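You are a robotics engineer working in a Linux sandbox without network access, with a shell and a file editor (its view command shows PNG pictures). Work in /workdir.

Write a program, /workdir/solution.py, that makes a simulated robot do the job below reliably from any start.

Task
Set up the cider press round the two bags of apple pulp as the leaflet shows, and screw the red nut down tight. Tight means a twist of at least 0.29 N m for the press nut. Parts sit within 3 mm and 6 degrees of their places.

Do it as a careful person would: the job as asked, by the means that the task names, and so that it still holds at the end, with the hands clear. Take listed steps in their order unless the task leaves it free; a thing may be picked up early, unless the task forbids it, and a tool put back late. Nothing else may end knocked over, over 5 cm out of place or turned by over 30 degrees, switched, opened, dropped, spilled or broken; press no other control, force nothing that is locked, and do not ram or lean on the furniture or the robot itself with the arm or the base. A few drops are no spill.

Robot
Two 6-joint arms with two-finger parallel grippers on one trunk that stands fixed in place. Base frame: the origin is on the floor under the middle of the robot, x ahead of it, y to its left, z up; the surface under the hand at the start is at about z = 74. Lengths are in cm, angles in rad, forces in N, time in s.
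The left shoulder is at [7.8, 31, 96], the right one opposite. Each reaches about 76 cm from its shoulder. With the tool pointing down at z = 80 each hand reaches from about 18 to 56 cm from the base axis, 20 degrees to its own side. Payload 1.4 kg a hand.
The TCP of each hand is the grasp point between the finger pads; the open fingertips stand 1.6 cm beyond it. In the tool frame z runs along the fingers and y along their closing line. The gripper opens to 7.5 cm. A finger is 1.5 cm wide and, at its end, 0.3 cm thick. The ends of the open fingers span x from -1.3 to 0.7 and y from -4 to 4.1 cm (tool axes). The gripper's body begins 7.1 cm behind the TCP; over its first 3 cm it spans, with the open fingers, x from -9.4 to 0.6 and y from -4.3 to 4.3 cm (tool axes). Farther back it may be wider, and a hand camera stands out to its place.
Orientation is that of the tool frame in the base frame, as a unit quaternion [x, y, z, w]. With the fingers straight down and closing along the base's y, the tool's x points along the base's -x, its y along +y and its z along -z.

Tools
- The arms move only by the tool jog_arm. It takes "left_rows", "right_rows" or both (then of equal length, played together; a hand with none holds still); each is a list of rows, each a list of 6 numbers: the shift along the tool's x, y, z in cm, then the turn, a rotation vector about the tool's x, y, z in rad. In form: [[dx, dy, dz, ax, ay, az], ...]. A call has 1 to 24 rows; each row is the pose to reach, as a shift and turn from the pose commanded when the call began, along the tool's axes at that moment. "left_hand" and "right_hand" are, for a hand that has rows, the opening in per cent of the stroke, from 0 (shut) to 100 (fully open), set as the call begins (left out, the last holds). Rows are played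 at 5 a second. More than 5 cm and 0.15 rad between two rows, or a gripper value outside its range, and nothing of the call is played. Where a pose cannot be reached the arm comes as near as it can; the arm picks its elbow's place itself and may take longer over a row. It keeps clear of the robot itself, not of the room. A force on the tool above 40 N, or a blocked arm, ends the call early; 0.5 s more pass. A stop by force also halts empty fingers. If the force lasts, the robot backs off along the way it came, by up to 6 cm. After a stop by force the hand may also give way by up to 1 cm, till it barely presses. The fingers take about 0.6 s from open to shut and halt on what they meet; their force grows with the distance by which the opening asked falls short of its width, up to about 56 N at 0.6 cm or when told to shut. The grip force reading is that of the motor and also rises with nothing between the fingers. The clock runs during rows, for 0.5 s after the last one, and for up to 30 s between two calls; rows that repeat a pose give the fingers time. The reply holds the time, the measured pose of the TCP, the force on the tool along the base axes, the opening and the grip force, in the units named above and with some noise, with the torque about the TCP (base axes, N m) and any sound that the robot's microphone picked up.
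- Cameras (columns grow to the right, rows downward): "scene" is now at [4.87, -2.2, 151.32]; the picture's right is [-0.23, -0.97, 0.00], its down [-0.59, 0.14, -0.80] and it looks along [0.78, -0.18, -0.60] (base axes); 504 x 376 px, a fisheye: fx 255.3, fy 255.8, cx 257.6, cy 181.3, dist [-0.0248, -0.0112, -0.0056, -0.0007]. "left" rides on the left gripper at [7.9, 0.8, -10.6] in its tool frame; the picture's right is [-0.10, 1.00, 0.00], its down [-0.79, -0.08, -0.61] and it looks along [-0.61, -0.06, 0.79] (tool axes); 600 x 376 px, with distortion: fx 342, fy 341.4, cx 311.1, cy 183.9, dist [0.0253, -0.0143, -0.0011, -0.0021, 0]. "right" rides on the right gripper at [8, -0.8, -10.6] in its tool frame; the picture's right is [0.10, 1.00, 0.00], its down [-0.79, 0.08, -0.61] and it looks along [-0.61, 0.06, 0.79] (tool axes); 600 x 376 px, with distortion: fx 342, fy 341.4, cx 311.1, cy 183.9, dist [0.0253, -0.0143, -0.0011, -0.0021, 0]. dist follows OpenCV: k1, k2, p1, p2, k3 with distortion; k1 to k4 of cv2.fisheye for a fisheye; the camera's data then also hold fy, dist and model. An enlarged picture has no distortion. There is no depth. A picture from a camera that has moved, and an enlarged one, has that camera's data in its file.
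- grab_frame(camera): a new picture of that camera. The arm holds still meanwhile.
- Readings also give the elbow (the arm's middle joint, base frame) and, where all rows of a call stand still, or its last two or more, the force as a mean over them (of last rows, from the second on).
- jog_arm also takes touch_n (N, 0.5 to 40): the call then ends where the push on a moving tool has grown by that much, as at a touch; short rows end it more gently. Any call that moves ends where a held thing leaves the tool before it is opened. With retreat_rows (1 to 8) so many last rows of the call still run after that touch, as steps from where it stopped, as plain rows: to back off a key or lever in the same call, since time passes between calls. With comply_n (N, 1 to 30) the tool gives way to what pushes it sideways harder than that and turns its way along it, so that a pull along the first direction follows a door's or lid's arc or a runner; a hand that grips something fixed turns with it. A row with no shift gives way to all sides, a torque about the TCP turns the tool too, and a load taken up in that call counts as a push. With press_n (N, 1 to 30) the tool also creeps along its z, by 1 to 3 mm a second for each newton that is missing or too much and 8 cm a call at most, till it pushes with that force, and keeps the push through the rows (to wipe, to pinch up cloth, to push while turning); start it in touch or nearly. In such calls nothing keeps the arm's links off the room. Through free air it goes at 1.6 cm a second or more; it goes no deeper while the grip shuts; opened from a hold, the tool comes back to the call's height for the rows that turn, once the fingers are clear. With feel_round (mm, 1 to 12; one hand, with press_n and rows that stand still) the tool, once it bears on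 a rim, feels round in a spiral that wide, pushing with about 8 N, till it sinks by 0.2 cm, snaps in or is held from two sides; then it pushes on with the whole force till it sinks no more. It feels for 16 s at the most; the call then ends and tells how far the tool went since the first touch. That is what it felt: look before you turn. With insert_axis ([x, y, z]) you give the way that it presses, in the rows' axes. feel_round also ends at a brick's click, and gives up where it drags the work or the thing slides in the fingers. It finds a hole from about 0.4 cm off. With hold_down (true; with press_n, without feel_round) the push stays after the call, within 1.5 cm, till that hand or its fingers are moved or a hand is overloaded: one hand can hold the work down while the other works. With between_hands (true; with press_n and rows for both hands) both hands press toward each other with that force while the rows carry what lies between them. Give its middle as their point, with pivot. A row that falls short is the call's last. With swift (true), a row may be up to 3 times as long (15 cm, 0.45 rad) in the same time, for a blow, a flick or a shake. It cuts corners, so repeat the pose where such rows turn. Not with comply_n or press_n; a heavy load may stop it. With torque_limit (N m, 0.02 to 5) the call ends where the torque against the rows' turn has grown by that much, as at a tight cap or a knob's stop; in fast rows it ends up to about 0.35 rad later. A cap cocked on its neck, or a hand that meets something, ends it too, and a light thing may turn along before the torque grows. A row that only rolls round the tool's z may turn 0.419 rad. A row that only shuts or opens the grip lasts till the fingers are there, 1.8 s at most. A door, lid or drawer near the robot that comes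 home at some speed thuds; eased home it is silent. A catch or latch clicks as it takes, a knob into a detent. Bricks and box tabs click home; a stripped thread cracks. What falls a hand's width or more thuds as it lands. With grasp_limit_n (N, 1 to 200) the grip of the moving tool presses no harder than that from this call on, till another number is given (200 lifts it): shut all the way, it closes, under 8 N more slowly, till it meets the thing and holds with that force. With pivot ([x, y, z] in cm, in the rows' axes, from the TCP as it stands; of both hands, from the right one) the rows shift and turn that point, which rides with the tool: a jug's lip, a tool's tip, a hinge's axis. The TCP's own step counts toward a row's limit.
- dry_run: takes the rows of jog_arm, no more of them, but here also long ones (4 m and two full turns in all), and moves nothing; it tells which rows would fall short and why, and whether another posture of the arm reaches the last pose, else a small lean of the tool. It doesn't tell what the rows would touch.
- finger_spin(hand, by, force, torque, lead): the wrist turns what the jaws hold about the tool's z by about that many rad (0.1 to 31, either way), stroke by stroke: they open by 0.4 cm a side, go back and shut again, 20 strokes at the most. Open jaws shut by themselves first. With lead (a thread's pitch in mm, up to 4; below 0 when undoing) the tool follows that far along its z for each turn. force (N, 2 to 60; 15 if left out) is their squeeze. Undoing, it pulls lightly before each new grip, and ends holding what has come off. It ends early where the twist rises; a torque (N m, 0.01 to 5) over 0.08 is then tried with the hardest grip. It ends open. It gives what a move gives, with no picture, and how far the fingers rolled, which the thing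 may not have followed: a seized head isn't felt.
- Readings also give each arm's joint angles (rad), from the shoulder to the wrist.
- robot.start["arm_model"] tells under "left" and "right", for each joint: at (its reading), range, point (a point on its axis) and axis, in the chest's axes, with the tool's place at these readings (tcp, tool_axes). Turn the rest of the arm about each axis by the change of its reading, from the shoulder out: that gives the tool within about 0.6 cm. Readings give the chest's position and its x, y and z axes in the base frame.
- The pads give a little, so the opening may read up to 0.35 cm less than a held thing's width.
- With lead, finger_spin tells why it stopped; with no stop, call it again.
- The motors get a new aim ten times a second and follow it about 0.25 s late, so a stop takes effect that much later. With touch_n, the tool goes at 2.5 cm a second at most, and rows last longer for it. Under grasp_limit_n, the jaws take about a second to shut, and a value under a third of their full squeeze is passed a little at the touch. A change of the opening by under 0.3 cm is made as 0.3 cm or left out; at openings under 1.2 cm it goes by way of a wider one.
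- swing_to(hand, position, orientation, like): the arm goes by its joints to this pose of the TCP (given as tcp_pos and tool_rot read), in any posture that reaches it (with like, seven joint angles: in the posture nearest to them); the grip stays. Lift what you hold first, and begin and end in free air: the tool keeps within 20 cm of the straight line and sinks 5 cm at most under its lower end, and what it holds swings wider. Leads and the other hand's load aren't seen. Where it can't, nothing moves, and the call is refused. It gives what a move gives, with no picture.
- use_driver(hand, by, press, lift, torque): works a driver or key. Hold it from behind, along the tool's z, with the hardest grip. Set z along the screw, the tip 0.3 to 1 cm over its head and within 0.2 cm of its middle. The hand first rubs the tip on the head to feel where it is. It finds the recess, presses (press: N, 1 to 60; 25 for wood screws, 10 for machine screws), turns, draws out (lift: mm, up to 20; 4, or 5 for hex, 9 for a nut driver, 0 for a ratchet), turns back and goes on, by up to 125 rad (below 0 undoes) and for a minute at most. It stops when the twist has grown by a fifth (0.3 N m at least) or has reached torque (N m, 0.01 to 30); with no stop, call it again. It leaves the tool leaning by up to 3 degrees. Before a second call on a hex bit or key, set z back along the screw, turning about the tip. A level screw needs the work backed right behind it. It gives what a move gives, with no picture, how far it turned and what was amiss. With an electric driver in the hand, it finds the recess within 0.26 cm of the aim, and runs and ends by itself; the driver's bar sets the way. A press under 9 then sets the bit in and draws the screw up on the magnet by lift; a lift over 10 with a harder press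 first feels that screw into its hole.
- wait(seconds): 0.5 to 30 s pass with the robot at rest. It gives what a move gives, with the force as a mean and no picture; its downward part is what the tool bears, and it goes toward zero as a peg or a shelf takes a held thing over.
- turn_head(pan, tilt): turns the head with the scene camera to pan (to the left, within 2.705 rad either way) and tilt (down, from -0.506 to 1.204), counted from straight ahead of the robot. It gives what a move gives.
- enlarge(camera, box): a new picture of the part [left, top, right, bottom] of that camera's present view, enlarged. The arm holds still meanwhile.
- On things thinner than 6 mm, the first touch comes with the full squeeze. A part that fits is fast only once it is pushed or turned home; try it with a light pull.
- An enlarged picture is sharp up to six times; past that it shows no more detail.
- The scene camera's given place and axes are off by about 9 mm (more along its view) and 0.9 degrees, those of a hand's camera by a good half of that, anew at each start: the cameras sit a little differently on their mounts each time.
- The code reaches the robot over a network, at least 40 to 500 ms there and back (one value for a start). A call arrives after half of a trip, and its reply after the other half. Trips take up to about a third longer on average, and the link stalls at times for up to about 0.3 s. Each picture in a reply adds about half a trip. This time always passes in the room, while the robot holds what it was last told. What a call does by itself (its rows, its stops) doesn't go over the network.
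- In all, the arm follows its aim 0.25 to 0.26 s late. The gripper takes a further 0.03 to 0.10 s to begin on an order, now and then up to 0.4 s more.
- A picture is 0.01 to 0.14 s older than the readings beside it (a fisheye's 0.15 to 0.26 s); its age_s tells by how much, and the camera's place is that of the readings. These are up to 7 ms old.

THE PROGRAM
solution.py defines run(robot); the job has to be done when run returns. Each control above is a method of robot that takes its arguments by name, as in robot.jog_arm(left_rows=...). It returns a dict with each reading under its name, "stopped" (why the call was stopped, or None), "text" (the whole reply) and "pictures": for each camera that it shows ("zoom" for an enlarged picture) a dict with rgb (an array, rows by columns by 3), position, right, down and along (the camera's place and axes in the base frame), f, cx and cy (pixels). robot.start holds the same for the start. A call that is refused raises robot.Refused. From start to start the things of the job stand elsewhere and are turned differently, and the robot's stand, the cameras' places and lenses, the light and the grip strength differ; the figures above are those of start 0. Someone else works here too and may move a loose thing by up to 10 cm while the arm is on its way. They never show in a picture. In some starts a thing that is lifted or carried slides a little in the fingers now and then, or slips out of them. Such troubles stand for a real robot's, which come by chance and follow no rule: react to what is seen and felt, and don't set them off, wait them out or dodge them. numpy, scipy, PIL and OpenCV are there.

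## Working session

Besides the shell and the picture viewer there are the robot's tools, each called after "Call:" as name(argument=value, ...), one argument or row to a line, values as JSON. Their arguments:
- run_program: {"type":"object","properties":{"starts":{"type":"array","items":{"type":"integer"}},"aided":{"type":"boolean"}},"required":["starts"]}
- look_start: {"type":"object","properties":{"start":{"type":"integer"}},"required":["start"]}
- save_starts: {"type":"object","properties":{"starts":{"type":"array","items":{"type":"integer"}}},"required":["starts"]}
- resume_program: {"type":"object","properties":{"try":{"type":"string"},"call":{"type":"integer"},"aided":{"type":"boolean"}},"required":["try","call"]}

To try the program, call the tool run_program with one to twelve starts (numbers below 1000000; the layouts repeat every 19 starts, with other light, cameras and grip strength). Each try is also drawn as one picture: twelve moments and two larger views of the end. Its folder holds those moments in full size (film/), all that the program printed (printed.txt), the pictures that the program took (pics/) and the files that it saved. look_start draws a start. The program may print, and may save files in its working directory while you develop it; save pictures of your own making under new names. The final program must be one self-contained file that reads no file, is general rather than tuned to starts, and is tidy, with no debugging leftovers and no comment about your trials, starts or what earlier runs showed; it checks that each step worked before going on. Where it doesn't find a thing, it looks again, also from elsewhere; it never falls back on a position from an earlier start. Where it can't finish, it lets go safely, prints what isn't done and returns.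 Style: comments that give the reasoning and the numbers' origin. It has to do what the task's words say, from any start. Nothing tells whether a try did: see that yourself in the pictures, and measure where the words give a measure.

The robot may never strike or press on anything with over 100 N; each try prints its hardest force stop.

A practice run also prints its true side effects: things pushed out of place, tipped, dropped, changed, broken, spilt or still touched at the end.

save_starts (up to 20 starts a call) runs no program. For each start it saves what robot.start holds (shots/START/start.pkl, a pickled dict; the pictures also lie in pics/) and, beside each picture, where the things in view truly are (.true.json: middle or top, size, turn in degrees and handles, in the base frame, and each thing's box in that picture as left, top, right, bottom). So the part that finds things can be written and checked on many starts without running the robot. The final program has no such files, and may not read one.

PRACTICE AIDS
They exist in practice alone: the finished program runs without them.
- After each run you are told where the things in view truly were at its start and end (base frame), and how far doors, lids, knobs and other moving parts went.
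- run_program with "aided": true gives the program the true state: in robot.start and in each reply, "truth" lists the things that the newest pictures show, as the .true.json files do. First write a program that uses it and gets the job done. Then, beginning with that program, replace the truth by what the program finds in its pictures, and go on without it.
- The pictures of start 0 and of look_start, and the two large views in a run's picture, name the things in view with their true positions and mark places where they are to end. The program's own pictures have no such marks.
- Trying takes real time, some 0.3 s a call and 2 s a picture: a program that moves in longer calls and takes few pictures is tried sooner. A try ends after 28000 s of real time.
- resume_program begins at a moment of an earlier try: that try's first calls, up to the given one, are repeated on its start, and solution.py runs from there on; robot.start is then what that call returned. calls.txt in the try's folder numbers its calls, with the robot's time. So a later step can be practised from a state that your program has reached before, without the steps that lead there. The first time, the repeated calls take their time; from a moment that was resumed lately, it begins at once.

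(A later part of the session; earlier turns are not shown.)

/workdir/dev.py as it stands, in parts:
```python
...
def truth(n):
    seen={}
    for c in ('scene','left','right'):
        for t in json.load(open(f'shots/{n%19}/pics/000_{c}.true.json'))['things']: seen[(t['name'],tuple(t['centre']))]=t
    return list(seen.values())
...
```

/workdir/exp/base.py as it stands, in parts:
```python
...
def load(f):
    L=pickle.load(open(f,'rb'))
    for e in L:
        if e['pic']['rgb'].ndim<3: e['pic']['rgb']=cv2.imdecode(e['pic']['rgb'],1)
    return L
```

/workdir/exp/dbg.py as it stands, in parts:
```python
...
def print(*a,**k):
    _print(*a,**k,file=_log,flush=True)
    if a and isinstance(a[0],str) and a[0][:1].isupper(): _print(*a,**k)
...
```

```bash
cd /workdir/runs/041_start127; python3 -c "
import cv2,numpy as np
ims=[cv2.resize(cv2.imread('L%03d.jpg'%k),None,fx=.7,fy=.7) for k in (96,97,99,100)]
h=max(i.shape[0] for i in ims); w=max(i.shape[1] for i in ims)
ims=[np.pad(i,((0,h-i.shape[0]),(0,w-i.shape[1]),(0,0))) for i in ims]
cv2.imwrite('/tmp/m.png',np.vstack([np.hstack(ims[k:k+2]) for k in (0,2)]))"; sed -n 826,870p calls.txt | cut -c1-200; python3 - <<'E'
import json
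for l in open('truth.txt'):
    c,t=json.loads(l)
    if 800<c<890:
        s=[x for x in t if 'stave' in x['name'] and x['centre'][0]>70]
        print(c,[(x['centre'],x['yaw'],x['tilt']) for x in s],[(x['centre'],x['yaw']) for x in t if x['name']=='press pan'])
E
```

```text
826 1362.1 s enlarge
827 1385.1 s jog_arm
828 1389.5 s jog_arm
829 1393.8 s jog_arm
830 1398.0 s jog_arm
831 1399.4 s jog_arm
832 1400.2 s jog_arm
833 1400.5 s grab_frame
834 1403.0 s jog_arm
835 1404.2 s jog_arm
836 1404.3 s grab_frame
837 1406.4 s jog_arm
838 1407.6 s jog_arm
839 1408.6 s jog_arm
840 1409.8 s jog_arm
841 1412.0 s jog_arm
842 1414.5 s jog_arm
843 1416.0 s jog_arm
844 1420.2 s jog_arm
845 1424.4 s jog_arm
846 1424.5 s enlarge
847 1424.7 s enlarge
848 1424.8 s enlarge
849 1424.9 s enlarge
850 1425.1 s enlarge
851 1425.2 s enlarge
852 1425.3 s enlarge
853 1425.4 s enlarge
854 1459.7 s jog_arm
855 1463.9 s jog_arm
856 1465.1 s jog_arm
857 1465.9 s jog_arm
858 1466.0 s grab_frame
859 1468.6 s jog_arm
860 1470.0 s jog_arm
861 1470.0 s grab_frame
862 1472.3 s jog_arm
863 1473.5 s jog_arm
864 1474.5 s jog_arm
865 1475.7 s jog_arm
866 1476.8 s jog_arm
867 1479.0 s jog_arm
868 1481.3 s jog_arm
869 1483.0 s jog_arm
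870 1487.2 s jog_arm
801 [([76.8, 1.7, 78.5], 57.0, 0)] [([45.0, -15.2, 83.8], -95.0)]
802 [([76.8, 1.7, 78.5], 57.0, 0)] [([45.0, -15.2, 83.8], -95.0)]
803 [([76.8, 1.7, 78.5], 57.0, 0)] [([45.0, -15.2, 83.8], -95.0)]
804 [([76.8, 1.7, 78.5], 57.0, 0)] [([45.0, -15.2, 83.8], -95.0)]
805 [([76.8, 1.7, 78.5], 57.0, 0)] [([45.0, -15.2, 83.8], -95.0)]
806 [([76.8, 1.7, 78.5], 57.0, 0)] [([45.0, -15.2, 83.8], -95.0)]
807 [([76.8, 1.7, 78.5], 57.0, 0)] [([45.0, -15.2, 83.8], -95.0)]
808 [([76.8, 1.7, 78.5], 57.0, 0)] [([45.0, -15.2, 83.8], -95.0)]
809 [([76.8, 1.7, 78.5], 57.0, 0)] [([45.0, -15.2, 83.8], -95.0)]
810 [([76.8, 1.7, 78.5], 57.0, 0)] [([45.0, -15.2, 83.8], -95.0)]
811 [([76.8, 1.7, 78.5], 57.0, 0)] [([45.0, -15.2, 83.8], -95.0)]
812 [([76.8, 1.7, 78.5], 57.0, 0)] [([45.0, -15.2, 83.8], -95.0)]
813 [([76.8, 1.7, 78.5], 57.0, 0)] [([45.0, -15.2, 83.8], -95.0)]
814 [([76.8, 1.7, 78.5], 57.0, 0)] [([45.0, -15.2, 83.8], -95.0)]
815 [([76.8, 1.7, 78.5], 57.0, 0)] [([45.0, -15.2, 83.8], -95.0)]
816 [([76.8, 1.7, 78.5], 57.0, 0)] [([45.0, -15.2, 83.8], -95.0)]
817 [([76.8, 1.7, 78.5], 57.0, 0)] [([45.0, -15.2, 83.8], -95.0)]
818 [([76.8, 1.7, 78.5], 57.0, 0)] [([45.0, -15.2, 83.8], -95.0)]
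819 [([76.8, 1.7, 78.5], 57.0, 0)] [([45.0, -15.2, 83.8], -95.0)]
820 [([76.8, 1.7, 78.5], 57.0, 0)] [([45.0, -15.2, 83.8], -95.0)]
821 [([76.8, 1.7, 78.5], 57.0, 0)] [([45.0, -15.2, 83.8], -95.0)]
822 [([76.8, 1.7, 78.5], 57.0, 0)] [([45.0, -15.2, 83.8], -95.0)]
823 [([76.8, 1.7, 78.5], 57.0, 0)] [([45.0, -15.2, 83.8], -95.0)]
824 [([76.8, 1.7, 78.5], 57.0, 0)] [([45.0, -15.2, 83.8], -95.0)]
825 [([76.8, 1.7, 78.5], 57.0, 0)] [([45.0, -15.2, 83.8], -95.0)]
826 [([76.8, 1.7, 78.5], 57.0, 0)] [([45.0, -15.2, 83.8], -95.0)]
827 [([76.8, 1.7, 78.5], 57.0, 0)] [([45.0, -15.2, 83.8], -95.0)]
828 [([76.8, 1.7, 78.5], 57.0, 0)] [([45.0, -15.2, 83.8], -95.0)]
829 [([76.8, 1.7, 78.5], 57.0, 0)] [([45.0, -15.2, 83.8], -95.0)]
830 [([76.8, 1.7, 78.5], 57.0, 0)] [([45.0, -15.2, 83.8], -95.0)]
831 [([76.8, 1.7, 78.5], 57.0, 0)] [([45.0, -15.2, 83.8], -95.0)]
832 [([76.8, 1.7, 78.5], 57.0, 0)] [([45.0, -15.2, 83.8], -95.0)]
833 [([76.8, 1.7, 78.5], 57.0, 0)] [([45.0, -15.2, 83.8], -95.0)]
834 [([76.8, 1.7, 78.5], 57.0, 0)] [([45.0, -15.2, 83.8], -95.0)]
835 [([76.8, 1.7, 78.5], 57.0, 0)] [([45.0, -15.2, 83.8], -95.0)]
836 [([76.8, 1.7, 78.5], 57.0, 0)] [([45.0, -15.2, 83.8], -95.0)]
837 [([76.8, 1.7, 78.5], 57.0, 0)] [([45.0, -15.2, 83.8], -95.0)]
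838 [([76.8, 1.7, 78.5], 57.0, 0)] [([45.0, -15.2, 83.8], -95.0)]
839 [([77.0, 1.5, 78.5], 56.0, 3)] [([45.0, -15.2, 83.8], -95.0)]
840 [([77.0, 1.5, 78.5], 56.0, 3)] [([45.0, -15.2, 83.8], -95.0)]
841 [([76.8, 1.7, 78.5], 56.0, 0)] [([45.0, -15.2, 83.8], -95.0)]
842 [([76.8, 1.7, 78.5], 56.0, 0)] [([45.0, -15.2, 83.8], -95.0)]
843 [([76.8, 1.7, 78.5], 56.0, 0)] [([45.0, -15.2, 83.8], -95.0)]
844 [([76.8, 1.7, 78.5], 56.0, 0)] [([45.0, -15.2, 83.8], -95.0)]
845 [([76.8, 1.7, 78.5], 56.0, 0)] [([45.0, -15.2, 83.8], -95.0)]
846 [([76.8, 1.7, 78.5], 56.0, 0)] [([45.0, -15.2, 83.8], -95.0)]
847 [([76.8, 1.7, 78.5], 56.0, 0)] [([45.0, -15.2, 83.8], -95.0)]
848 [([76.8, 1.7, 78.5], 56.0, 0)] [([45.0, -15.2, 83.8], -95.0)]
849 [([76.8, 1.7, 78.5], 56.0, 0)] [([45.0, -15.2, 83.8], -95.0)]
850 [([76.8, 1.7, 78.5], 56.0, 0)] [([45.0, -15.2, 83.8], -95.0)]
851 [([76.8, 1.7, 78.5], 56.0, 0)] [([45.0, -15.2, 83.8], -95.0)]
852 [([76.8, 1.7, 78.5], 56.0, 0)] [([45.0, -15.2, 83.8], -95.0)]
853 [([76.8, 1.7, 78.5], 56.0, 0)] [([45.0, -15.2, 83.8], -95.0)]
854 [([76.8, 1.7, 78.5], 56.0, 0)] [([45.0, -15.2, 83.8], -95.0)]
855 [([76.8, 1.7, 78.5], 56.0, 0)] [([45.0, -15.2, 83.8], -95.0)]
856 [([76.8, 1.7, 78.5], 56.0, 0)] [([45.0, -15.2, 83.8], -95.0)]
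857 [([76.8, 1.7, 78.5], 56.0, 0)] [([45.0, -15.2, 83.8], -95.0)]
858 [([76.8, 1.7, 78.5], 56.0, 0)] [([45.0, -15.2, 83.8], -95.0)]
859 [([76.8, 1.7, 78.5], 56.0, 0)] [([45.0, -15.2, 83.8], -95.0)]
860 [([76.8, 1.7, 78.5], 56.0, 0)] [([45.0, -15.2, 83.8], -95.0)]
861 [([76.8, 1.7, 78.5], 56.0, 0)] [([45.0, -15.2, 83.8], -95.0)]
862 [([76.8, 1.7, 78.5], 56.0, 0)] [([45.0, -15.2, 83.8], -95.0)]
863 [([76.8, 1.7, 78.5], 56.0, 0)] [([45.0, -15.2, 83.8], -95.0)]
864 [([76.8, 1.7, 78.5], 56.0, 0)] [([45.0, -15.2, 83.8], -95.0)]
865 [([80.9, -1.4, 74.6], 53.0, 90)] [([45.0, -15.2, 83.8], -95.0)]
866 [([80.9, -1.4, 74.6], 53.0, 90)] [([45.0, -15.2, 83.8], -95.0)]
867 [([80.9, -1.4, 74.6], 53.0, 90)] [([45.0, -15.2, 83.8], -95.0)]
868 [([80.9, -1.4, 74.6], 53.0, 90)] [([45.0, -15.2, 83.8], -95.0)]
869 [([80.9, -1.4, 74.6], 53.0, 90)] [([45.0, -15.2, 83.8], -95.0)]
870 [([80.9, -1.4, 74.6], 53.0, 90)] [([45.0, -15.2, 83.8], -95.0)]
871 [([80.9, -1.4, 74.6], 53.0, 90)] [([45.0, -15.2, 83.8], -95.0)]
872 [([80.9, -1.4, 74.6], 53.0, 90)] [([45.0, -15.2, 83.8], -95.0)]
873 [([80.9, -1.4, 74.6], 53.0, 90)] [([45.0, -15.2, 83.8], -95.0)]
874 [([80.9, -1.4, 74.6], 53.0, 90)] [([45.0, -15.2, 83.8], -95.0)]
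875 [([80.9, -1.4, 74.6], 53.0, 90)] [([45.0, -15.2, 83.8], -95.0)]
876 [([80.9, -1.4, 74.6], 53.0, 90)] [([45.0, -15.2, 83.8], -95.0)]
877 [([80.9, -1.4, 74.6], 53.0, 90)] [([45.0, -15.2, 83.8], -95.0)]
878 [([80.9, -1.4, 74.6], 53.0, 90)] [([45.0, -15.2, 83.8], -95.0)]
879 [([80.9, -1.4, 74.6], 53.0, 90)] [([45.0, -15.2, 83.8], -95.0)]
880 [([80.9, -1.4, 74.6], 53.0, 90)] [([45.0, -15.2, 83.8], -95.0)]
881 [([80.9, -1.4, 74.6], 53.0, 90)] [([45.0, -15.2, 83.8], -95.0)]
882 [([80.9, -1.4, 74.6], 53.0, 90)] [([45.0, -15.2, 83.8], -95.0)]
883 [([80.9, -1.4, 74.6], 53.0, 90)] [([45.0, -15.2, 83.8], -95.0)]
884 [([80.9, -1.4, 74.6], 53.0, 90)] [([45.0, -15.2, 83.8], -95.0)]
885 [([80.9, -1.4, 74.6], 53.0, 90)] [([45.0, -15.2, 83.8], -95.0)]
886 [([80.9, -1.4, 74.6], 53.0, 90)] [([45.0, -15.2, 83.8], -95.0)]
887 [([80.9, -1.4, 74.6], 53.0, 90)] [([45.0, -15.2, 83.8], -95.0)]
888 [([80.9, -1.4, 74.6], 53.0, 90)] [([45.0, -15.2, 83.8], -95.0)]
889 [([80.9, -1.4, 74.6], 53.0, 90)] [([45.0, -15.2, 83.8], -95.0)]
```

View /tmp/m.png

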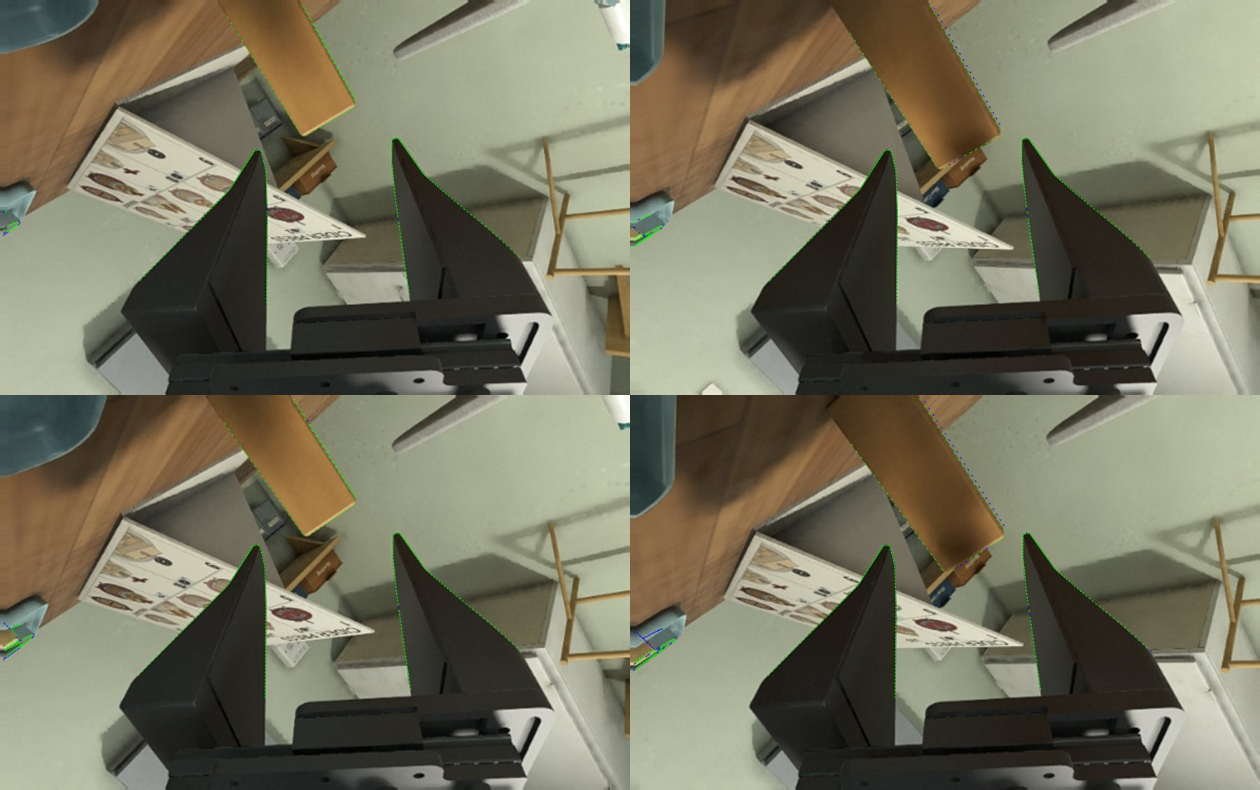

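View /workdir/runs/041_start127/L098.jpg

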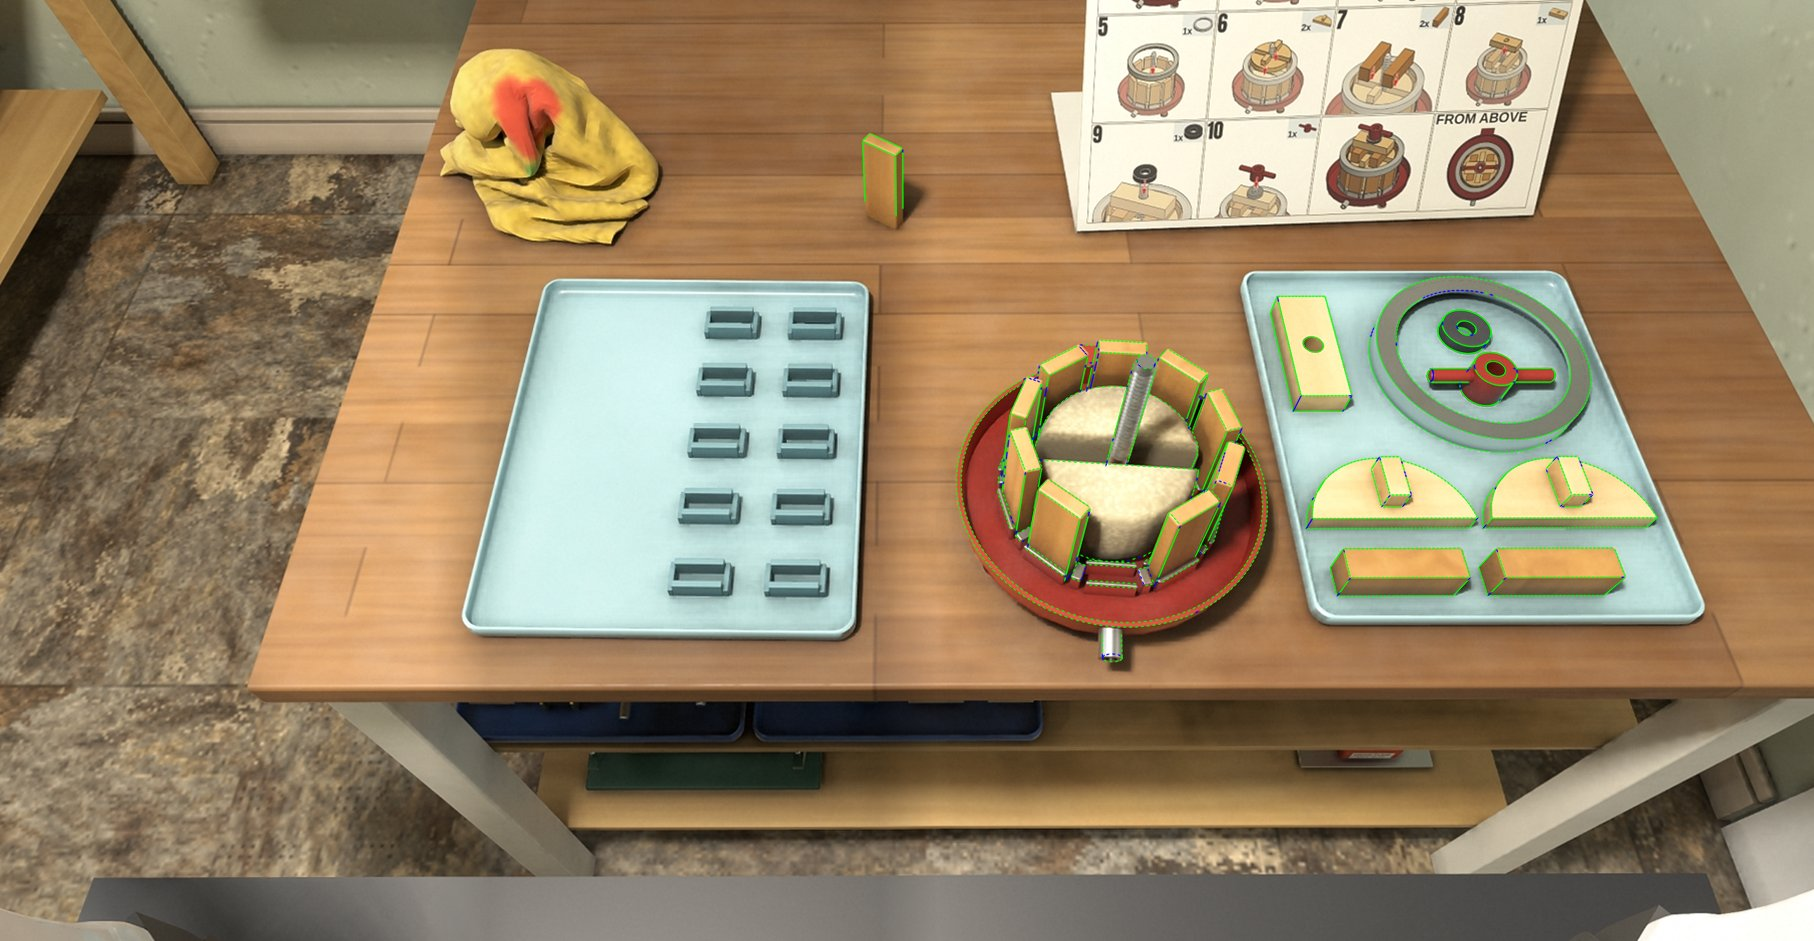

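```bash
cd /workdir; ls shots | tr '\n' ' '; python3 - <<'E'
import json,glob,os
import numpy as np
for d in sorted(glob.glob('shots/*'),key=lambda s:int(s.split('/')[-1])):
    n=int(d.split('/')[-1])
    f=glob.glob(d+'/**/*scene*.true.json',recursive=True)
    if not f: continue
    t=json.load(open(f[0]))
    t=t if isinstance(t,list) else t.get('things',t)
    s=[x for x in t if 'stave' in x['name'] and x['centre'][2]<78.7]
    for x in s:
        c=np.array(x['centre']); r=[np.hypot(c[0]-6,c[1]-30*k) for k in (1,-1)]
        if min(r)>62: print(n,n%19,c,x['yaw'],np.round(r,1))
E
head -c 0 /dev/null; python3 - <<'E'
import json
l=open('/workdir/runs/041_start127/truth.txt').readline()
c,t=json.loads(l); print(c,[(x['centre'],x['yaw']) for x in t if 'stave' in x['name'] and x['centre'][0]>65])
E
cat src/c_parts.py | sed -n 1,259p
```

```text
0 1 10 11 12 13 14 15 16 17 18 2 3 4 5 6 7 8 9 0 0 [69.3  1.9 78.5] -50.0 [69.3 70.9]
3 3 [71.  15.3 78.5] -177.0 [66.6 79.2]
7 7 [66.1 -2.8 78.5] -91.0 [68.5 66. ]
9 9 [67.  11.3 78.5] 6.0 [63.8 73.7]
11 11 [71.7  6.1 78.5] 124.0 [69.9 75. ]
13 13 [76.8  1.7 78.5] 57.0 [76.2 77.6]
1 [([76.8, 1.7, 78.5], 57.0)]


# --------------------------------------------------------------------------
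# The parts of the press. Their sizes are fitted to enlarged pictures of them;
# each part's origin is the middle of its box, with z up as it sits in the press.
# --------------------------------------------------------------------------

TABLE = 74.0            # the table's top
TRAY = TABLE + 0.4      # the floor of the trays
PAN_FLOOR = 3.3         # heights in the pan's frame: origin on the table under the spindle,
SLOT_TOP = 4.82         # y towards the tab
SPINDLE_TOP = 19.7
THREAD_START = 18.95     # where the nut's underside comes to rest before it is turned
SLOT_RING = 7.12        # the middle of the slots, from the spindle


def pan_shape():
    s = Shape(0.4)
    s.cylinder(11.2, 0, PAN_FLOOR - 0.02, rims=()).cylinder(11.23, PAN_FLOOR, 5.09, bore=10.89, rims=())
    s.arc(11.23, 5.09, 1)
    s.arc(10.89, 5.09, 1, -1)
    s.shade = 1
    for k in range(10):
        frame = flat(yaw=rad(36 * k))
        for y in (SLOT_RING - 0.8, SLOT_RING + 0.8):
            s.box((-1.7, y - 0.13, PAN_FLOOR), (1.7, y + 0.13, SLOT_TOP), frame=frame, edges=None)
            for side in (-1, 1):    # blur makes a bright wall look a little thicker than it is
                s.line((-1.7, y + side * 0.17, SLOT_TOP), (1.7, y + side * 0.17, SLOT_TOP),
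                       EZ, side * EY, frame=frame)
        s.box((-0.35, 6.83, PAN_FLOOR), (0.35, 8.16, SLOT_TOP), frame=flat(yaw=rad(36 * k + 18)), edges="top")
    s.shade = 0
    s.cylinder(0.7, PAN_FLOOR, SPINDLE_TOP - 0.4, rims=(-1,))
    s.cylinder(0.56, SPINDLE_TOP - 0.4, SPINDLE_TOP, rims=(1,))
    s.box((-2.22, 11.1, 4.5), (2.22, 13.05, 4.9), edges="top")
    s.cylinder(0.65, 11.2, 13.0, frame=pose(rot(np.pi / 2 * EX), (0, 0, 3.94)), rims=(1,))
    return s.finish(21)


def bag_shape():
    """A round cushion, cut flat 1 cm from its axis and domed above and below."""
    rings = []
    for z, r, chord in ((0, 4.2, 2.2), (0.45, 5.62, 1.12), (1.45, 5.82, 1.0),
                        (5.0, 5.85, 0.98), (6.2, 5.7, 1.13), (6.5, 4.2, 2.2)):
        a = np.linspace(np.arcsin(chord / r), np.pi - np.arcsin(chord / r), 13)
        rings.append(np.c_[0.985 * r * np.cos(a), r * np.sin(a) - 3.4, np.full(13, z - 3.25)])
    return Shape(0.4).loft(rings).hull(rings).finish(7.5)


def hoop_shape():
    s = Shape(0.4)
    s.cylinder(8.45, 0.6, 0.9, bore=6.89, rims=(1,)).cylinder(8.45, -0.9, 0.9, bore=8.1, rims=())
    s.arc(8.45, -0.9, -1)
    return s.finish(8.6)


def board_shape():
    s = Shape().half_disc(6.26, 0.9, -0.75, 0.75, frame=shift(y=-3.55))
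    return s.box((-0.81, -1.7, 0.75), (0.81, 1.72, 2.55), 0.08).finish(7)


def nut_shape():
    s = Shape(0.2).cylinder(1.66, -1.38, 1.38, bore=0.755)
    for side in (-1, 1):
        s.cylinder(0.545, 1.6, 4.95, radius=0.2, frame=pose(rot(side * np.pi / 2 * EY), 0.52 * EZ), rims=(1,))
    return s.finish(5.2)


def box_shape(size, radius=0.0, bore=None):
    half = np.array(size) / 2
    return Shape().box(-half, half, radius, bore).finish(np.linalg.norm(half))


def surface_points(shape, spacing=0.45):
    """Points on a shape's edges, about evenly spread: they stand for it in clearance tests."""
    E = shape.edges
    points = E[:, :3] + unit(E[:, 6:9] + E[:, 9:12]) * E[:, 12:13]
    return points[np.unique(np.rint(points / spacing), axis=0, return_index=True)[1]]


PAD = np.array([-0.3, 0.0, 0.9])    # the middle of the finger pads, in the tool's frame
PAD_SPOTS = np.array([(x, 0, z) for x in np.arange(0.3, -1.4, -0.4) for z in np.arange(1.3, -0.4, -0.4) if x > z - 1.9])


def pinches(width, axis, sites, frames=(np.eye(4),), angles=np.arange(0, 360, 12)):
    """Grips that close along an axis of the part: the tool's pose on it, the width, and a cost.

    sites: where the pads' middle may lie, each with its cost. angles: from where round that axis the fingers may come.
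    """
    grips = []
    for frame, (*site, cost), y, angle in itertools.product(frames, sites, (axis, -axis), rad(angles)):
        z = rot(angle * axis) @ -(EZ if abs(axis[2]) < 0.5 else EX)
        grips.append((frame @ pose(np.c_[np.cross(y, z), y, z], site) @ shift(*-PAD), width, cost))
    return grips


def ring(step):
    return [turned(about_z=angle) for angle in np.arange(0, 360, step)]


class Kind:
    """What is known of one sort of part.

    colour: which of a view's colour masks its pixels pass.
    rests: the ways it can lie, the usual one first, each with the angle after which it looks the same again.
    perches: tilts from which it topples into the usual rest.
    alike: the turns that leave it as it is.
    uneven: by how much (cm) its true outline may stray from the shape's.
    hollow: whether one looks through it at its middle.
    sunk: the level up to which a holder may hide it while it stands.
    """

    def __init__(self, name, count, shape, colour, rests, alike=(np.eye(4),), grips=(),
                 perches=(), uneven=0.0, hollow=False, sunk=None):
        self.name, self.count, self.shape, self.colour = name, count, shape, colour
        self.rests = [(shift(z=height) @ turned(*turn), period) for turn, height, period in rests]
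        self.alike, self.uneven, self.hollow, self.sunk = np.array(alike), uneven, hollow, sunk
        self.points = surface_points(shape)
        self.perches = [(shift(z=-apply(T, self.points)[:, 2].min()) @ T, 360) for T in perches]
        if grips:
            self.grips, self.widths, self.costs = map(np.array, zip(*grips))

    def all_round(self, rests, least_step=7.2):
        """The rests in all turns about the upright, so close that no point is more than about 0.3 cm off."""
        poses = []
        for rest, period in rests:
            width = np.linalg.norm(apply(rest, self.points)[:, :2], axis=1).max()
            poses += [flat(yaw=yaw) @ rest for yaw in np.arange(0, rad(period), max(0.6 / width, rad(least_step)))]
        return poses

    def leanings(self):
        """The ways it can lean on something, some 14 degrees apart; the golden angle spreads them evenly."""
        heights, turns = np.linspace(0.98, -0.1, 300), 2.39996 * np.arange(300)
        ups, rests = [rest[2, :3] for rest, _ in self.rests], []
        for up in np.c_[np.sqrt(1 - heights[:, None] ** 2) * np.c_[np.cos(turns), np.sin(turns)], heights]:
            if (self.alike[:, :3, :3] @ up @ np.transpose(ups)).max() < np.cos(rad(12)):
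                ups.append(up)
                R = rot(unit(np.cross(up, EZ)) * np.arccos(up[2]))
                rests.append((pose(R, -(self.points @ up).min() * EZ), 360))
        return rests


UPRIGHT, ON_FRONT, ON_BACK, ON_SIDE = (0, 0, 0), (90, 0, 0), (-90, 0, 0), (0, 90, 0)
BOX_TURNS = [np.eye(4), turned(180, 0, 0), turned(0, 180, 0), turned(0, 0, 180)]
BOTH_ENDS = [np.eye(4), turned(0, 0, 180)]
NEARLY_LEVEL = np.r_[64:81:4, -80:-63:4]

PAN = Kind("pan", 1, pan_shape(), "red", [], hollow=True,
           grips=[grip for grip in pinches(0.34, EY, [(0, 11.06, 4.75, 0)], ring(9)) if grip[0][2, 2] < -0.7])
BAG = Kind("bag", 2, bag_shape(), "cloth", [(UPRIGHT, 3.25, 360), (ON_FRONT, 2.4, 180), (ON_BACK, 2.45, 180)],
           [np.eye(4), turned(0, 180, 0)], uneven=0.1,
           # By its shape, it falls the wrong way from 34 degrees towards its flat side, and from 43 towards its round one.
           perches=[turned(27, 0, 0), turned(-34, 0, 0)],
           grips=[grip for x, width in ((0, 4.85), (1.2, 4.8), (2.2, 4.6), (3.0, 4.3), (3.6, 3.95))
                  for grip in pinches(width, EY, [(side * x, width / 2 - 2.4, z, 0.5 * x + 0.4 * z)
                                                  for side in {1, -1 if x else 1} for z in (0.9, 1.6)],
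                                      [np.eye(4), turned(0, 180, 0)])]
           # On its flat or its round side, it can only be taken by its top and bottom.
           + pinches(6.4, EZ, [(0, -1.4, 0, 1.0), (0, 1.6, 0, 1.0), (2.4, 0.4, 0, 2.0), (-2.4, 0.4, 0, 2.0)]))
STAVE = Kind("stave", 10, box_shape((3.45, 1.2, 9.0), 0.15), "oak",
             [(UPRIGHT, 4.5, 180), (ON_FRONT, 0.6, 180), (ON_SIDE, 1.725, 180)], BOX_TURNS,
             pinches(1.2, EY, [(0, 0, 3.2, 0), (-0.8, 0, 3.6, 0.5), (0.8, 0, 3.6, 0.5)], BOX_TURNS[:2])
             + pinches(3.45, EX, [(0, 0, 3.4, 1.0), (0, 0, 3.9, 1.5), (0, 0.35, 2.8, 2), (0, -0.35, 2.8, 2),
                                  (0, 0.55, 4.0, 2.5), (0, -0.55, 4.0, 2.5)], BOX_TURNS[:2])
             # At the end of its reach, a hand lies nearly level and gets only the stave's tip.
             + pinches(3.45, EX, [(0, y, 4.2, 3) for y in (-0.6, 0, 0.6)], BOX_TURNS[:2], NEARLY_LEVEL)
             + pinches(1.2, EY, [(x, 0, 4.2, 3) for x in (-1.3, 1.3)], BOX_TURNS[:2], NEARLY_LEVEL),
             sunk=TRAY + 1.4)
HOOP = Kind("hoop", 1, hoop_shape(), "grey", [(UPRIGHT, 0.9, 1)], ring(20),
            pinches(1.56, EY, [(0, 7.67, 0.9, 0)], ring(20)), hollow=True)
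BOARD = Kind("half board", 2, board_shape(), "pale", [(UPRIGHT, 0.75, 360)],
             grips=pinches(1.62, EX, [(0, 0, 1.85, 0), (0, -0.9, 1.85, 0.4), (0, 0.9, 1.85, 0.6),
                                      (0, 0, 2.2, 1.0), (0, -0.8, 2.2, 1.2)])
             + pinches(3.42, EY, [(0, 0, 1.85, 0.8)]))
BLOCK = Kind("block", 2, box_shape((2.4, 8.57, 3.0), 0.08), "oak",
             [(UPRIGHT, 1.5, 180), (ON_SIDE, 1.2, 180), (ON_FRONT, 4.285, 180)], BOX_TURNS,
             pinches(2.4, EX, [(0, y, z, 0.2 * y + z - 0.4) for y in (0, 2, 3.3) for z in (0.4, 1.1, 1.45)], BOX_TURNS)
             + pinches(3.0, EZ, [(0, y, 0, 1.0) for y in (-3, 0, 3)]))
CROSS = Kind("drilled block", 1, box_shape((10.4, 4.04, 2.15), bore=0.785), "pale",
             [(UPRIGHT, 1.075, 180), (ON_FRONT, 2.02, 180), (ON_SIDE, 5.2, 180)], BOX_TURNS,
             pinches(4.04, EY, [(x, 0, 0.15, 0.3 * x) for x in (0, 2.2, 4.0)], BOX_TURNS)
             + pinches(2.15, EZ, [(x, 0, 0, 1.0) for x in (-3, 3)]), hollow=True)
WASHER = Kind("washer", 1, Shape(0.2).cylinder(1.98, -0.465, 0.465, bore=0.78).finish(2.1), "grey",
              [(UPRIGHT, 0.465, 1)], ring(20), pinches(3.96, EY, [(0, 0, 0.45, 0), (0, 0, 0.6, 0.5)], ring(20)[:9]),
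              hollow=True)
NUT = Kind("nut", 1, nut_shape(), "red", [(UPRIGHT, 1.38, 180)], BOTH_ENDS,
           [(turned(about_z=skew) @ T, width, abs(skew) / 30) for skew in (0, -15, 15, -28, 28)
            for T, width, _ in pinches(3.32, EY, [(0, 0, 0.2, 0)])], hollow=True)
KINDS = (HOOP, BAG, BOARD, CROSS, BLOCK, STAVE, NUT, WASHER)


class Place:
    """Where a part is to go, in the frame of `base`.

    way_in: offsets in the place's own axes, by which the part comes to stand just over its seat.
    led: whether a slot or the spindle leads it from there on.
    drop: how far over its seat it is let go. Pressed down, the soft arm would slide it aside.
    graze: by how much the fingers may come closer to the press than is usual.
    turns: the turns of the part that will do.
    widest: the widest grip that holds the part truly enough.
    topples: whether the part is let go tilted; then the fingers leave along themselves, as one is under it.
    """

    widest, topples = np.inf, False

    def __init__(self, kind, T, way_in, base=None, led=False, drop=0.0, graze=0.0, turns=None, widest=np.inf):
        self.kind, self.T, self.way_in, self.base = kind, T, way_in, base
        self.led, self.drop, self.graze, self.widest = led, drop, graze, widest
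        self.turns = kind.alike if turns is None else np.array(turns)
        self.thing = None
        self.leeway = 0.3 if led or kind is HOOP else 0.15     # what is led can't be off by more than its play

    @property
    def world(self):
        return self.T if self.base is None else self.base.world @ self.T

    def error(self, thing):
        """How far (cm) and by what angle a thing is off this place; its height is known to 1 mm only."""
        offset = inv(self.world) @ thing.world
        angle = tilt_of(offset) if len(self.turns) > 4 else gap(self.turns, offset)[1].min()
        return np.linalg.norm(np.r_[offset[:2, 3], max(abs(offset[2, 3]) - 0.1, 0)]), angle

    def filled(self, leeway=0.0):
        if self.thing is None or self.thing.parent is not self.base:
            return False
        distance, angle = self.error(self.thing)
        return self.kind is NUT or (distance < max(self.leeway, leeway) and angle < rad(4.5))   # the nut has yet to go down


def leaflet_steps(pan):
    """The leaflet's steps 2 to 10, each a list of places; step 1 is the pan itself.

    Each part stands on the one before it, so the heights add up from the pan's floor.
    """
    bags, boards, blocks, cross, washer = PAN_FLOOR + np.cumsum([0.03, 6.51, 1.53, 3.06, 2.22])

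    def places(kind, angles, x, y, z, *way_in, **options):
        return [Place(kind, turned(about_z=angle) @ shift(x, y, z), way_in, pan, **options) for angle in angles]

    def on_spindle(kind, foot, **options):
        rise = SPINDLE_TOP - foot
        return places(kind, [0], 0, 0, foot + kind.rests[0][0][2, 3], (0, 0, rise + 1.5), (0, 0, rise + 0.4),
                      led=True, **options)

    def staves(first):
        rise = SLOT_TOP - PAN_FLOOR
        # Held by its narrow sides, a stave isn't squared by the pads, and would miss its slot or shove a bag.
        return places(STAVE, first + 36 * np.arange(5), 0, SLOT_RING, PAN_FLOOR + 4.5,
                      (0, 2.0, rise + 1.8), (0, 0, rise + 0.45), led=True, widest=2.0)

    return [places(BAG, (0, 180), 0, 3.4, bags + 3.25, (0, 1.5, 3.8), (0, 0, 2.2), drop=0.22),
            staves(0), staves(180),
            # The inner finger would land on a stave and tip it, so the hoop is let go as its skirt gets round them.
            places(HOOP, [0], 0, 0, PAN_FLOOR + 8.45, (0, 0, 10.8), (0, 0, 2.1), drop=1.1),
            # Behind the spindle, a board can only be reached with the spindle between the fingers.
            places(BOARD, (0, 180), 0, 3.54, boards + 0.75, (0, 1.5, 4.6), (0, 0, 3.3), drop=0.25, graze=0.3),
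            places(BLOCK, (0, 180), 2.8, 0, blocks + 1.5, (0.7, 0, 3.4), (0, 0, 2.0), drop=0.22),
            on_spindle(CROSS, cross, drop=0.25), on_spindle(WASHER, washer, drop=0.25),
            on_spindle(NUT, THREAD_START, turns=ring(20))]
```

```bash
cd /workdir; cat exp/st.py; cat exp/ed.py; cat exp/rec.py; sed -n 1,30p exp/fall.py; cat build.py
```

```text
# offline: load a state of a run, with the last panorama before it
import glob,types,sys,os
for f in sorted(glob.glob('src/*.py'))+['dev.py']: exec(open(f).read())
import io,zlib
class _Robot: pass
_Job=Job
_s=open('exp/dbg.py').read(); exec(_s[_s.index('def _load'):_s.index('_recover=')])
def state(path):
    job=_load(open(path,'rb').read(),None); b=job.bench; folder=os.path.dirname(path); call=int(path[-8:-4])
    L=[l.split() for l in open(folder+'/calls.txt') if l[0].isdigit()]; k=sum(l[3]=='enlarge' for l in L if int(l[0])<=call+14)//8-1
    if k>=0: b.view=View(run_pano(folder,k),b.eye); b.panorama=lambda:b.view
    return job,b
def why(b,p):
    t=b.loose(p.kind); B=b.obstacles(); G=[all_grips(a,p.kind) for a in b.arms]
    return 'NO[put %s pick %s]'%(np.round([g.plus(put_costs(g,p,B).min(0)).cost for g in G],1),[(x.T[:2,3].round(),np.round([g.plus(pick_costs(g,x,B)).cost for g in G],1),len(b.ground().spots(x,*x.kind.rests[0]))) for x in t])
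def sub(f,a,b,n=1):
    f='src/'+[x for x in __import__('os').listdir('src') if x.startswith(f)][0] if len(f)==1 else f
    s=open(f).read(); assert s.count(a)>=1,(f,a); open(f,'w').write(s.replace(a,b) if n==0 else s.replace(a,b,n))
def cut(f,a,b,new):
    f='src/'+[x for x in __import__('os').listdir('src') if x.startswith(f)][0] if len(f)==1 else f
    s=open(f).read(); i=s.index(a); j=s.index(b,i+1) if b else len(s); open(f,'w').write(s[:i]+new+s[j:])
_RECOVER=True
_fill=Job.fill
def fill(self,place):
    if place.kind is STAVE: raise KeyError('enough')
    return _fill(self,place)
Job.fill=fill
TRIES=2
exec(open('exp/st.py').read())
import re
np.set_printoptions(precision=2,suppress=True,linewidth=190)
def pano_at(folder,call):
    calls=[(int(l.split()[0]),l.split()[3]) for l in open(folder+'/calls.txt') if l[0].isdigit() and l.split()[3] in ('grab_frame','enlarge')]
    fs=sorted((f for f in glob.glob(folder+'/pics/*.png') if '/000_' not in f),key=lambda f:int(os.path.basename(f).split('_')[0]))
    for k in range(len(calls)-7):
        if calls[k][0]>=call and all(c[1]=='enlarge' for c in calls[k:k+8]) and calls[k+7][0]==calls[k][0]+7:
            return stitch([pic(f) for f in fs[k:k+8]],(-0.81,-0.41),(0.81,0.43))
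if __name__=='__main__':
  for path in sys.argv[1:]:
    job=_load(open(path,'rb').read(),None); b=job.bench; folder=os.path.dirname(path); call=int(path[-8:-4])
    P=pano_at(folder,call); b.eye=b.eye or Node(camera_pose(P)); b.view=View(P,b.eye); b.panorama=lambda:b.view
    for a in b.arms:
        if a.held and a.width<a.held.kind.widths.min()-0.6: b.phantoms.append(a.held.world); b.forget(a.held); a.held=None
    old=list(b.things); t=time.process_time()
    _F=Finder
    class Finder(_F):
        def accept(s,least,pl=lambda n:True):
            T=sorted(filter(pl,s.trials),key=lambda n:-n.quality)[:3]
            if len(old): print('  trials',s.fallen,[(n.kind.name,*n.T[:3,3].round(1).tolist(),round(np.degrees(tilt_of(n.T))),round(float(n.quality),2)) for n in T])
            return _F.accept(s,least,pl)
    b.survey(); Finder=_F
    print(path,len(b.things),'%.0fs'%(time.process_time()-t),[(n.kind.name,n.T[:3,3],round(np.degrees(tilt_of(n.T))),round(n.quality,2)) for n in b.things if n not in old and (old or n.quality<.6 or n.T[2,2]<.99)],flush=True)
    B=[b.pan]+b.things; cv2.imwrite('/tmp/f%s_%d.jpg'%(folder.split('start')[1],call),draw(b.view,[Outline(b.view,x,B) for x in B],1)[...,::-1])
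import glob,sys,base64
s=''.join(open(f).read() for f in sorted(glob.glob('src/*.py')))
for f in sys.argv[1:]:
    s+='\n\n'+(open(f).read() if f.endswith('.py') else '_STATE=%r; _CALL=%d\n'%(base64.b64encode(open(f,'rb').read()),int(f[-8:-4])))
open('solution.py','w').write(s); compile(s,'solution.py','exec'); print(len(s.splitlines()),'lines')
```

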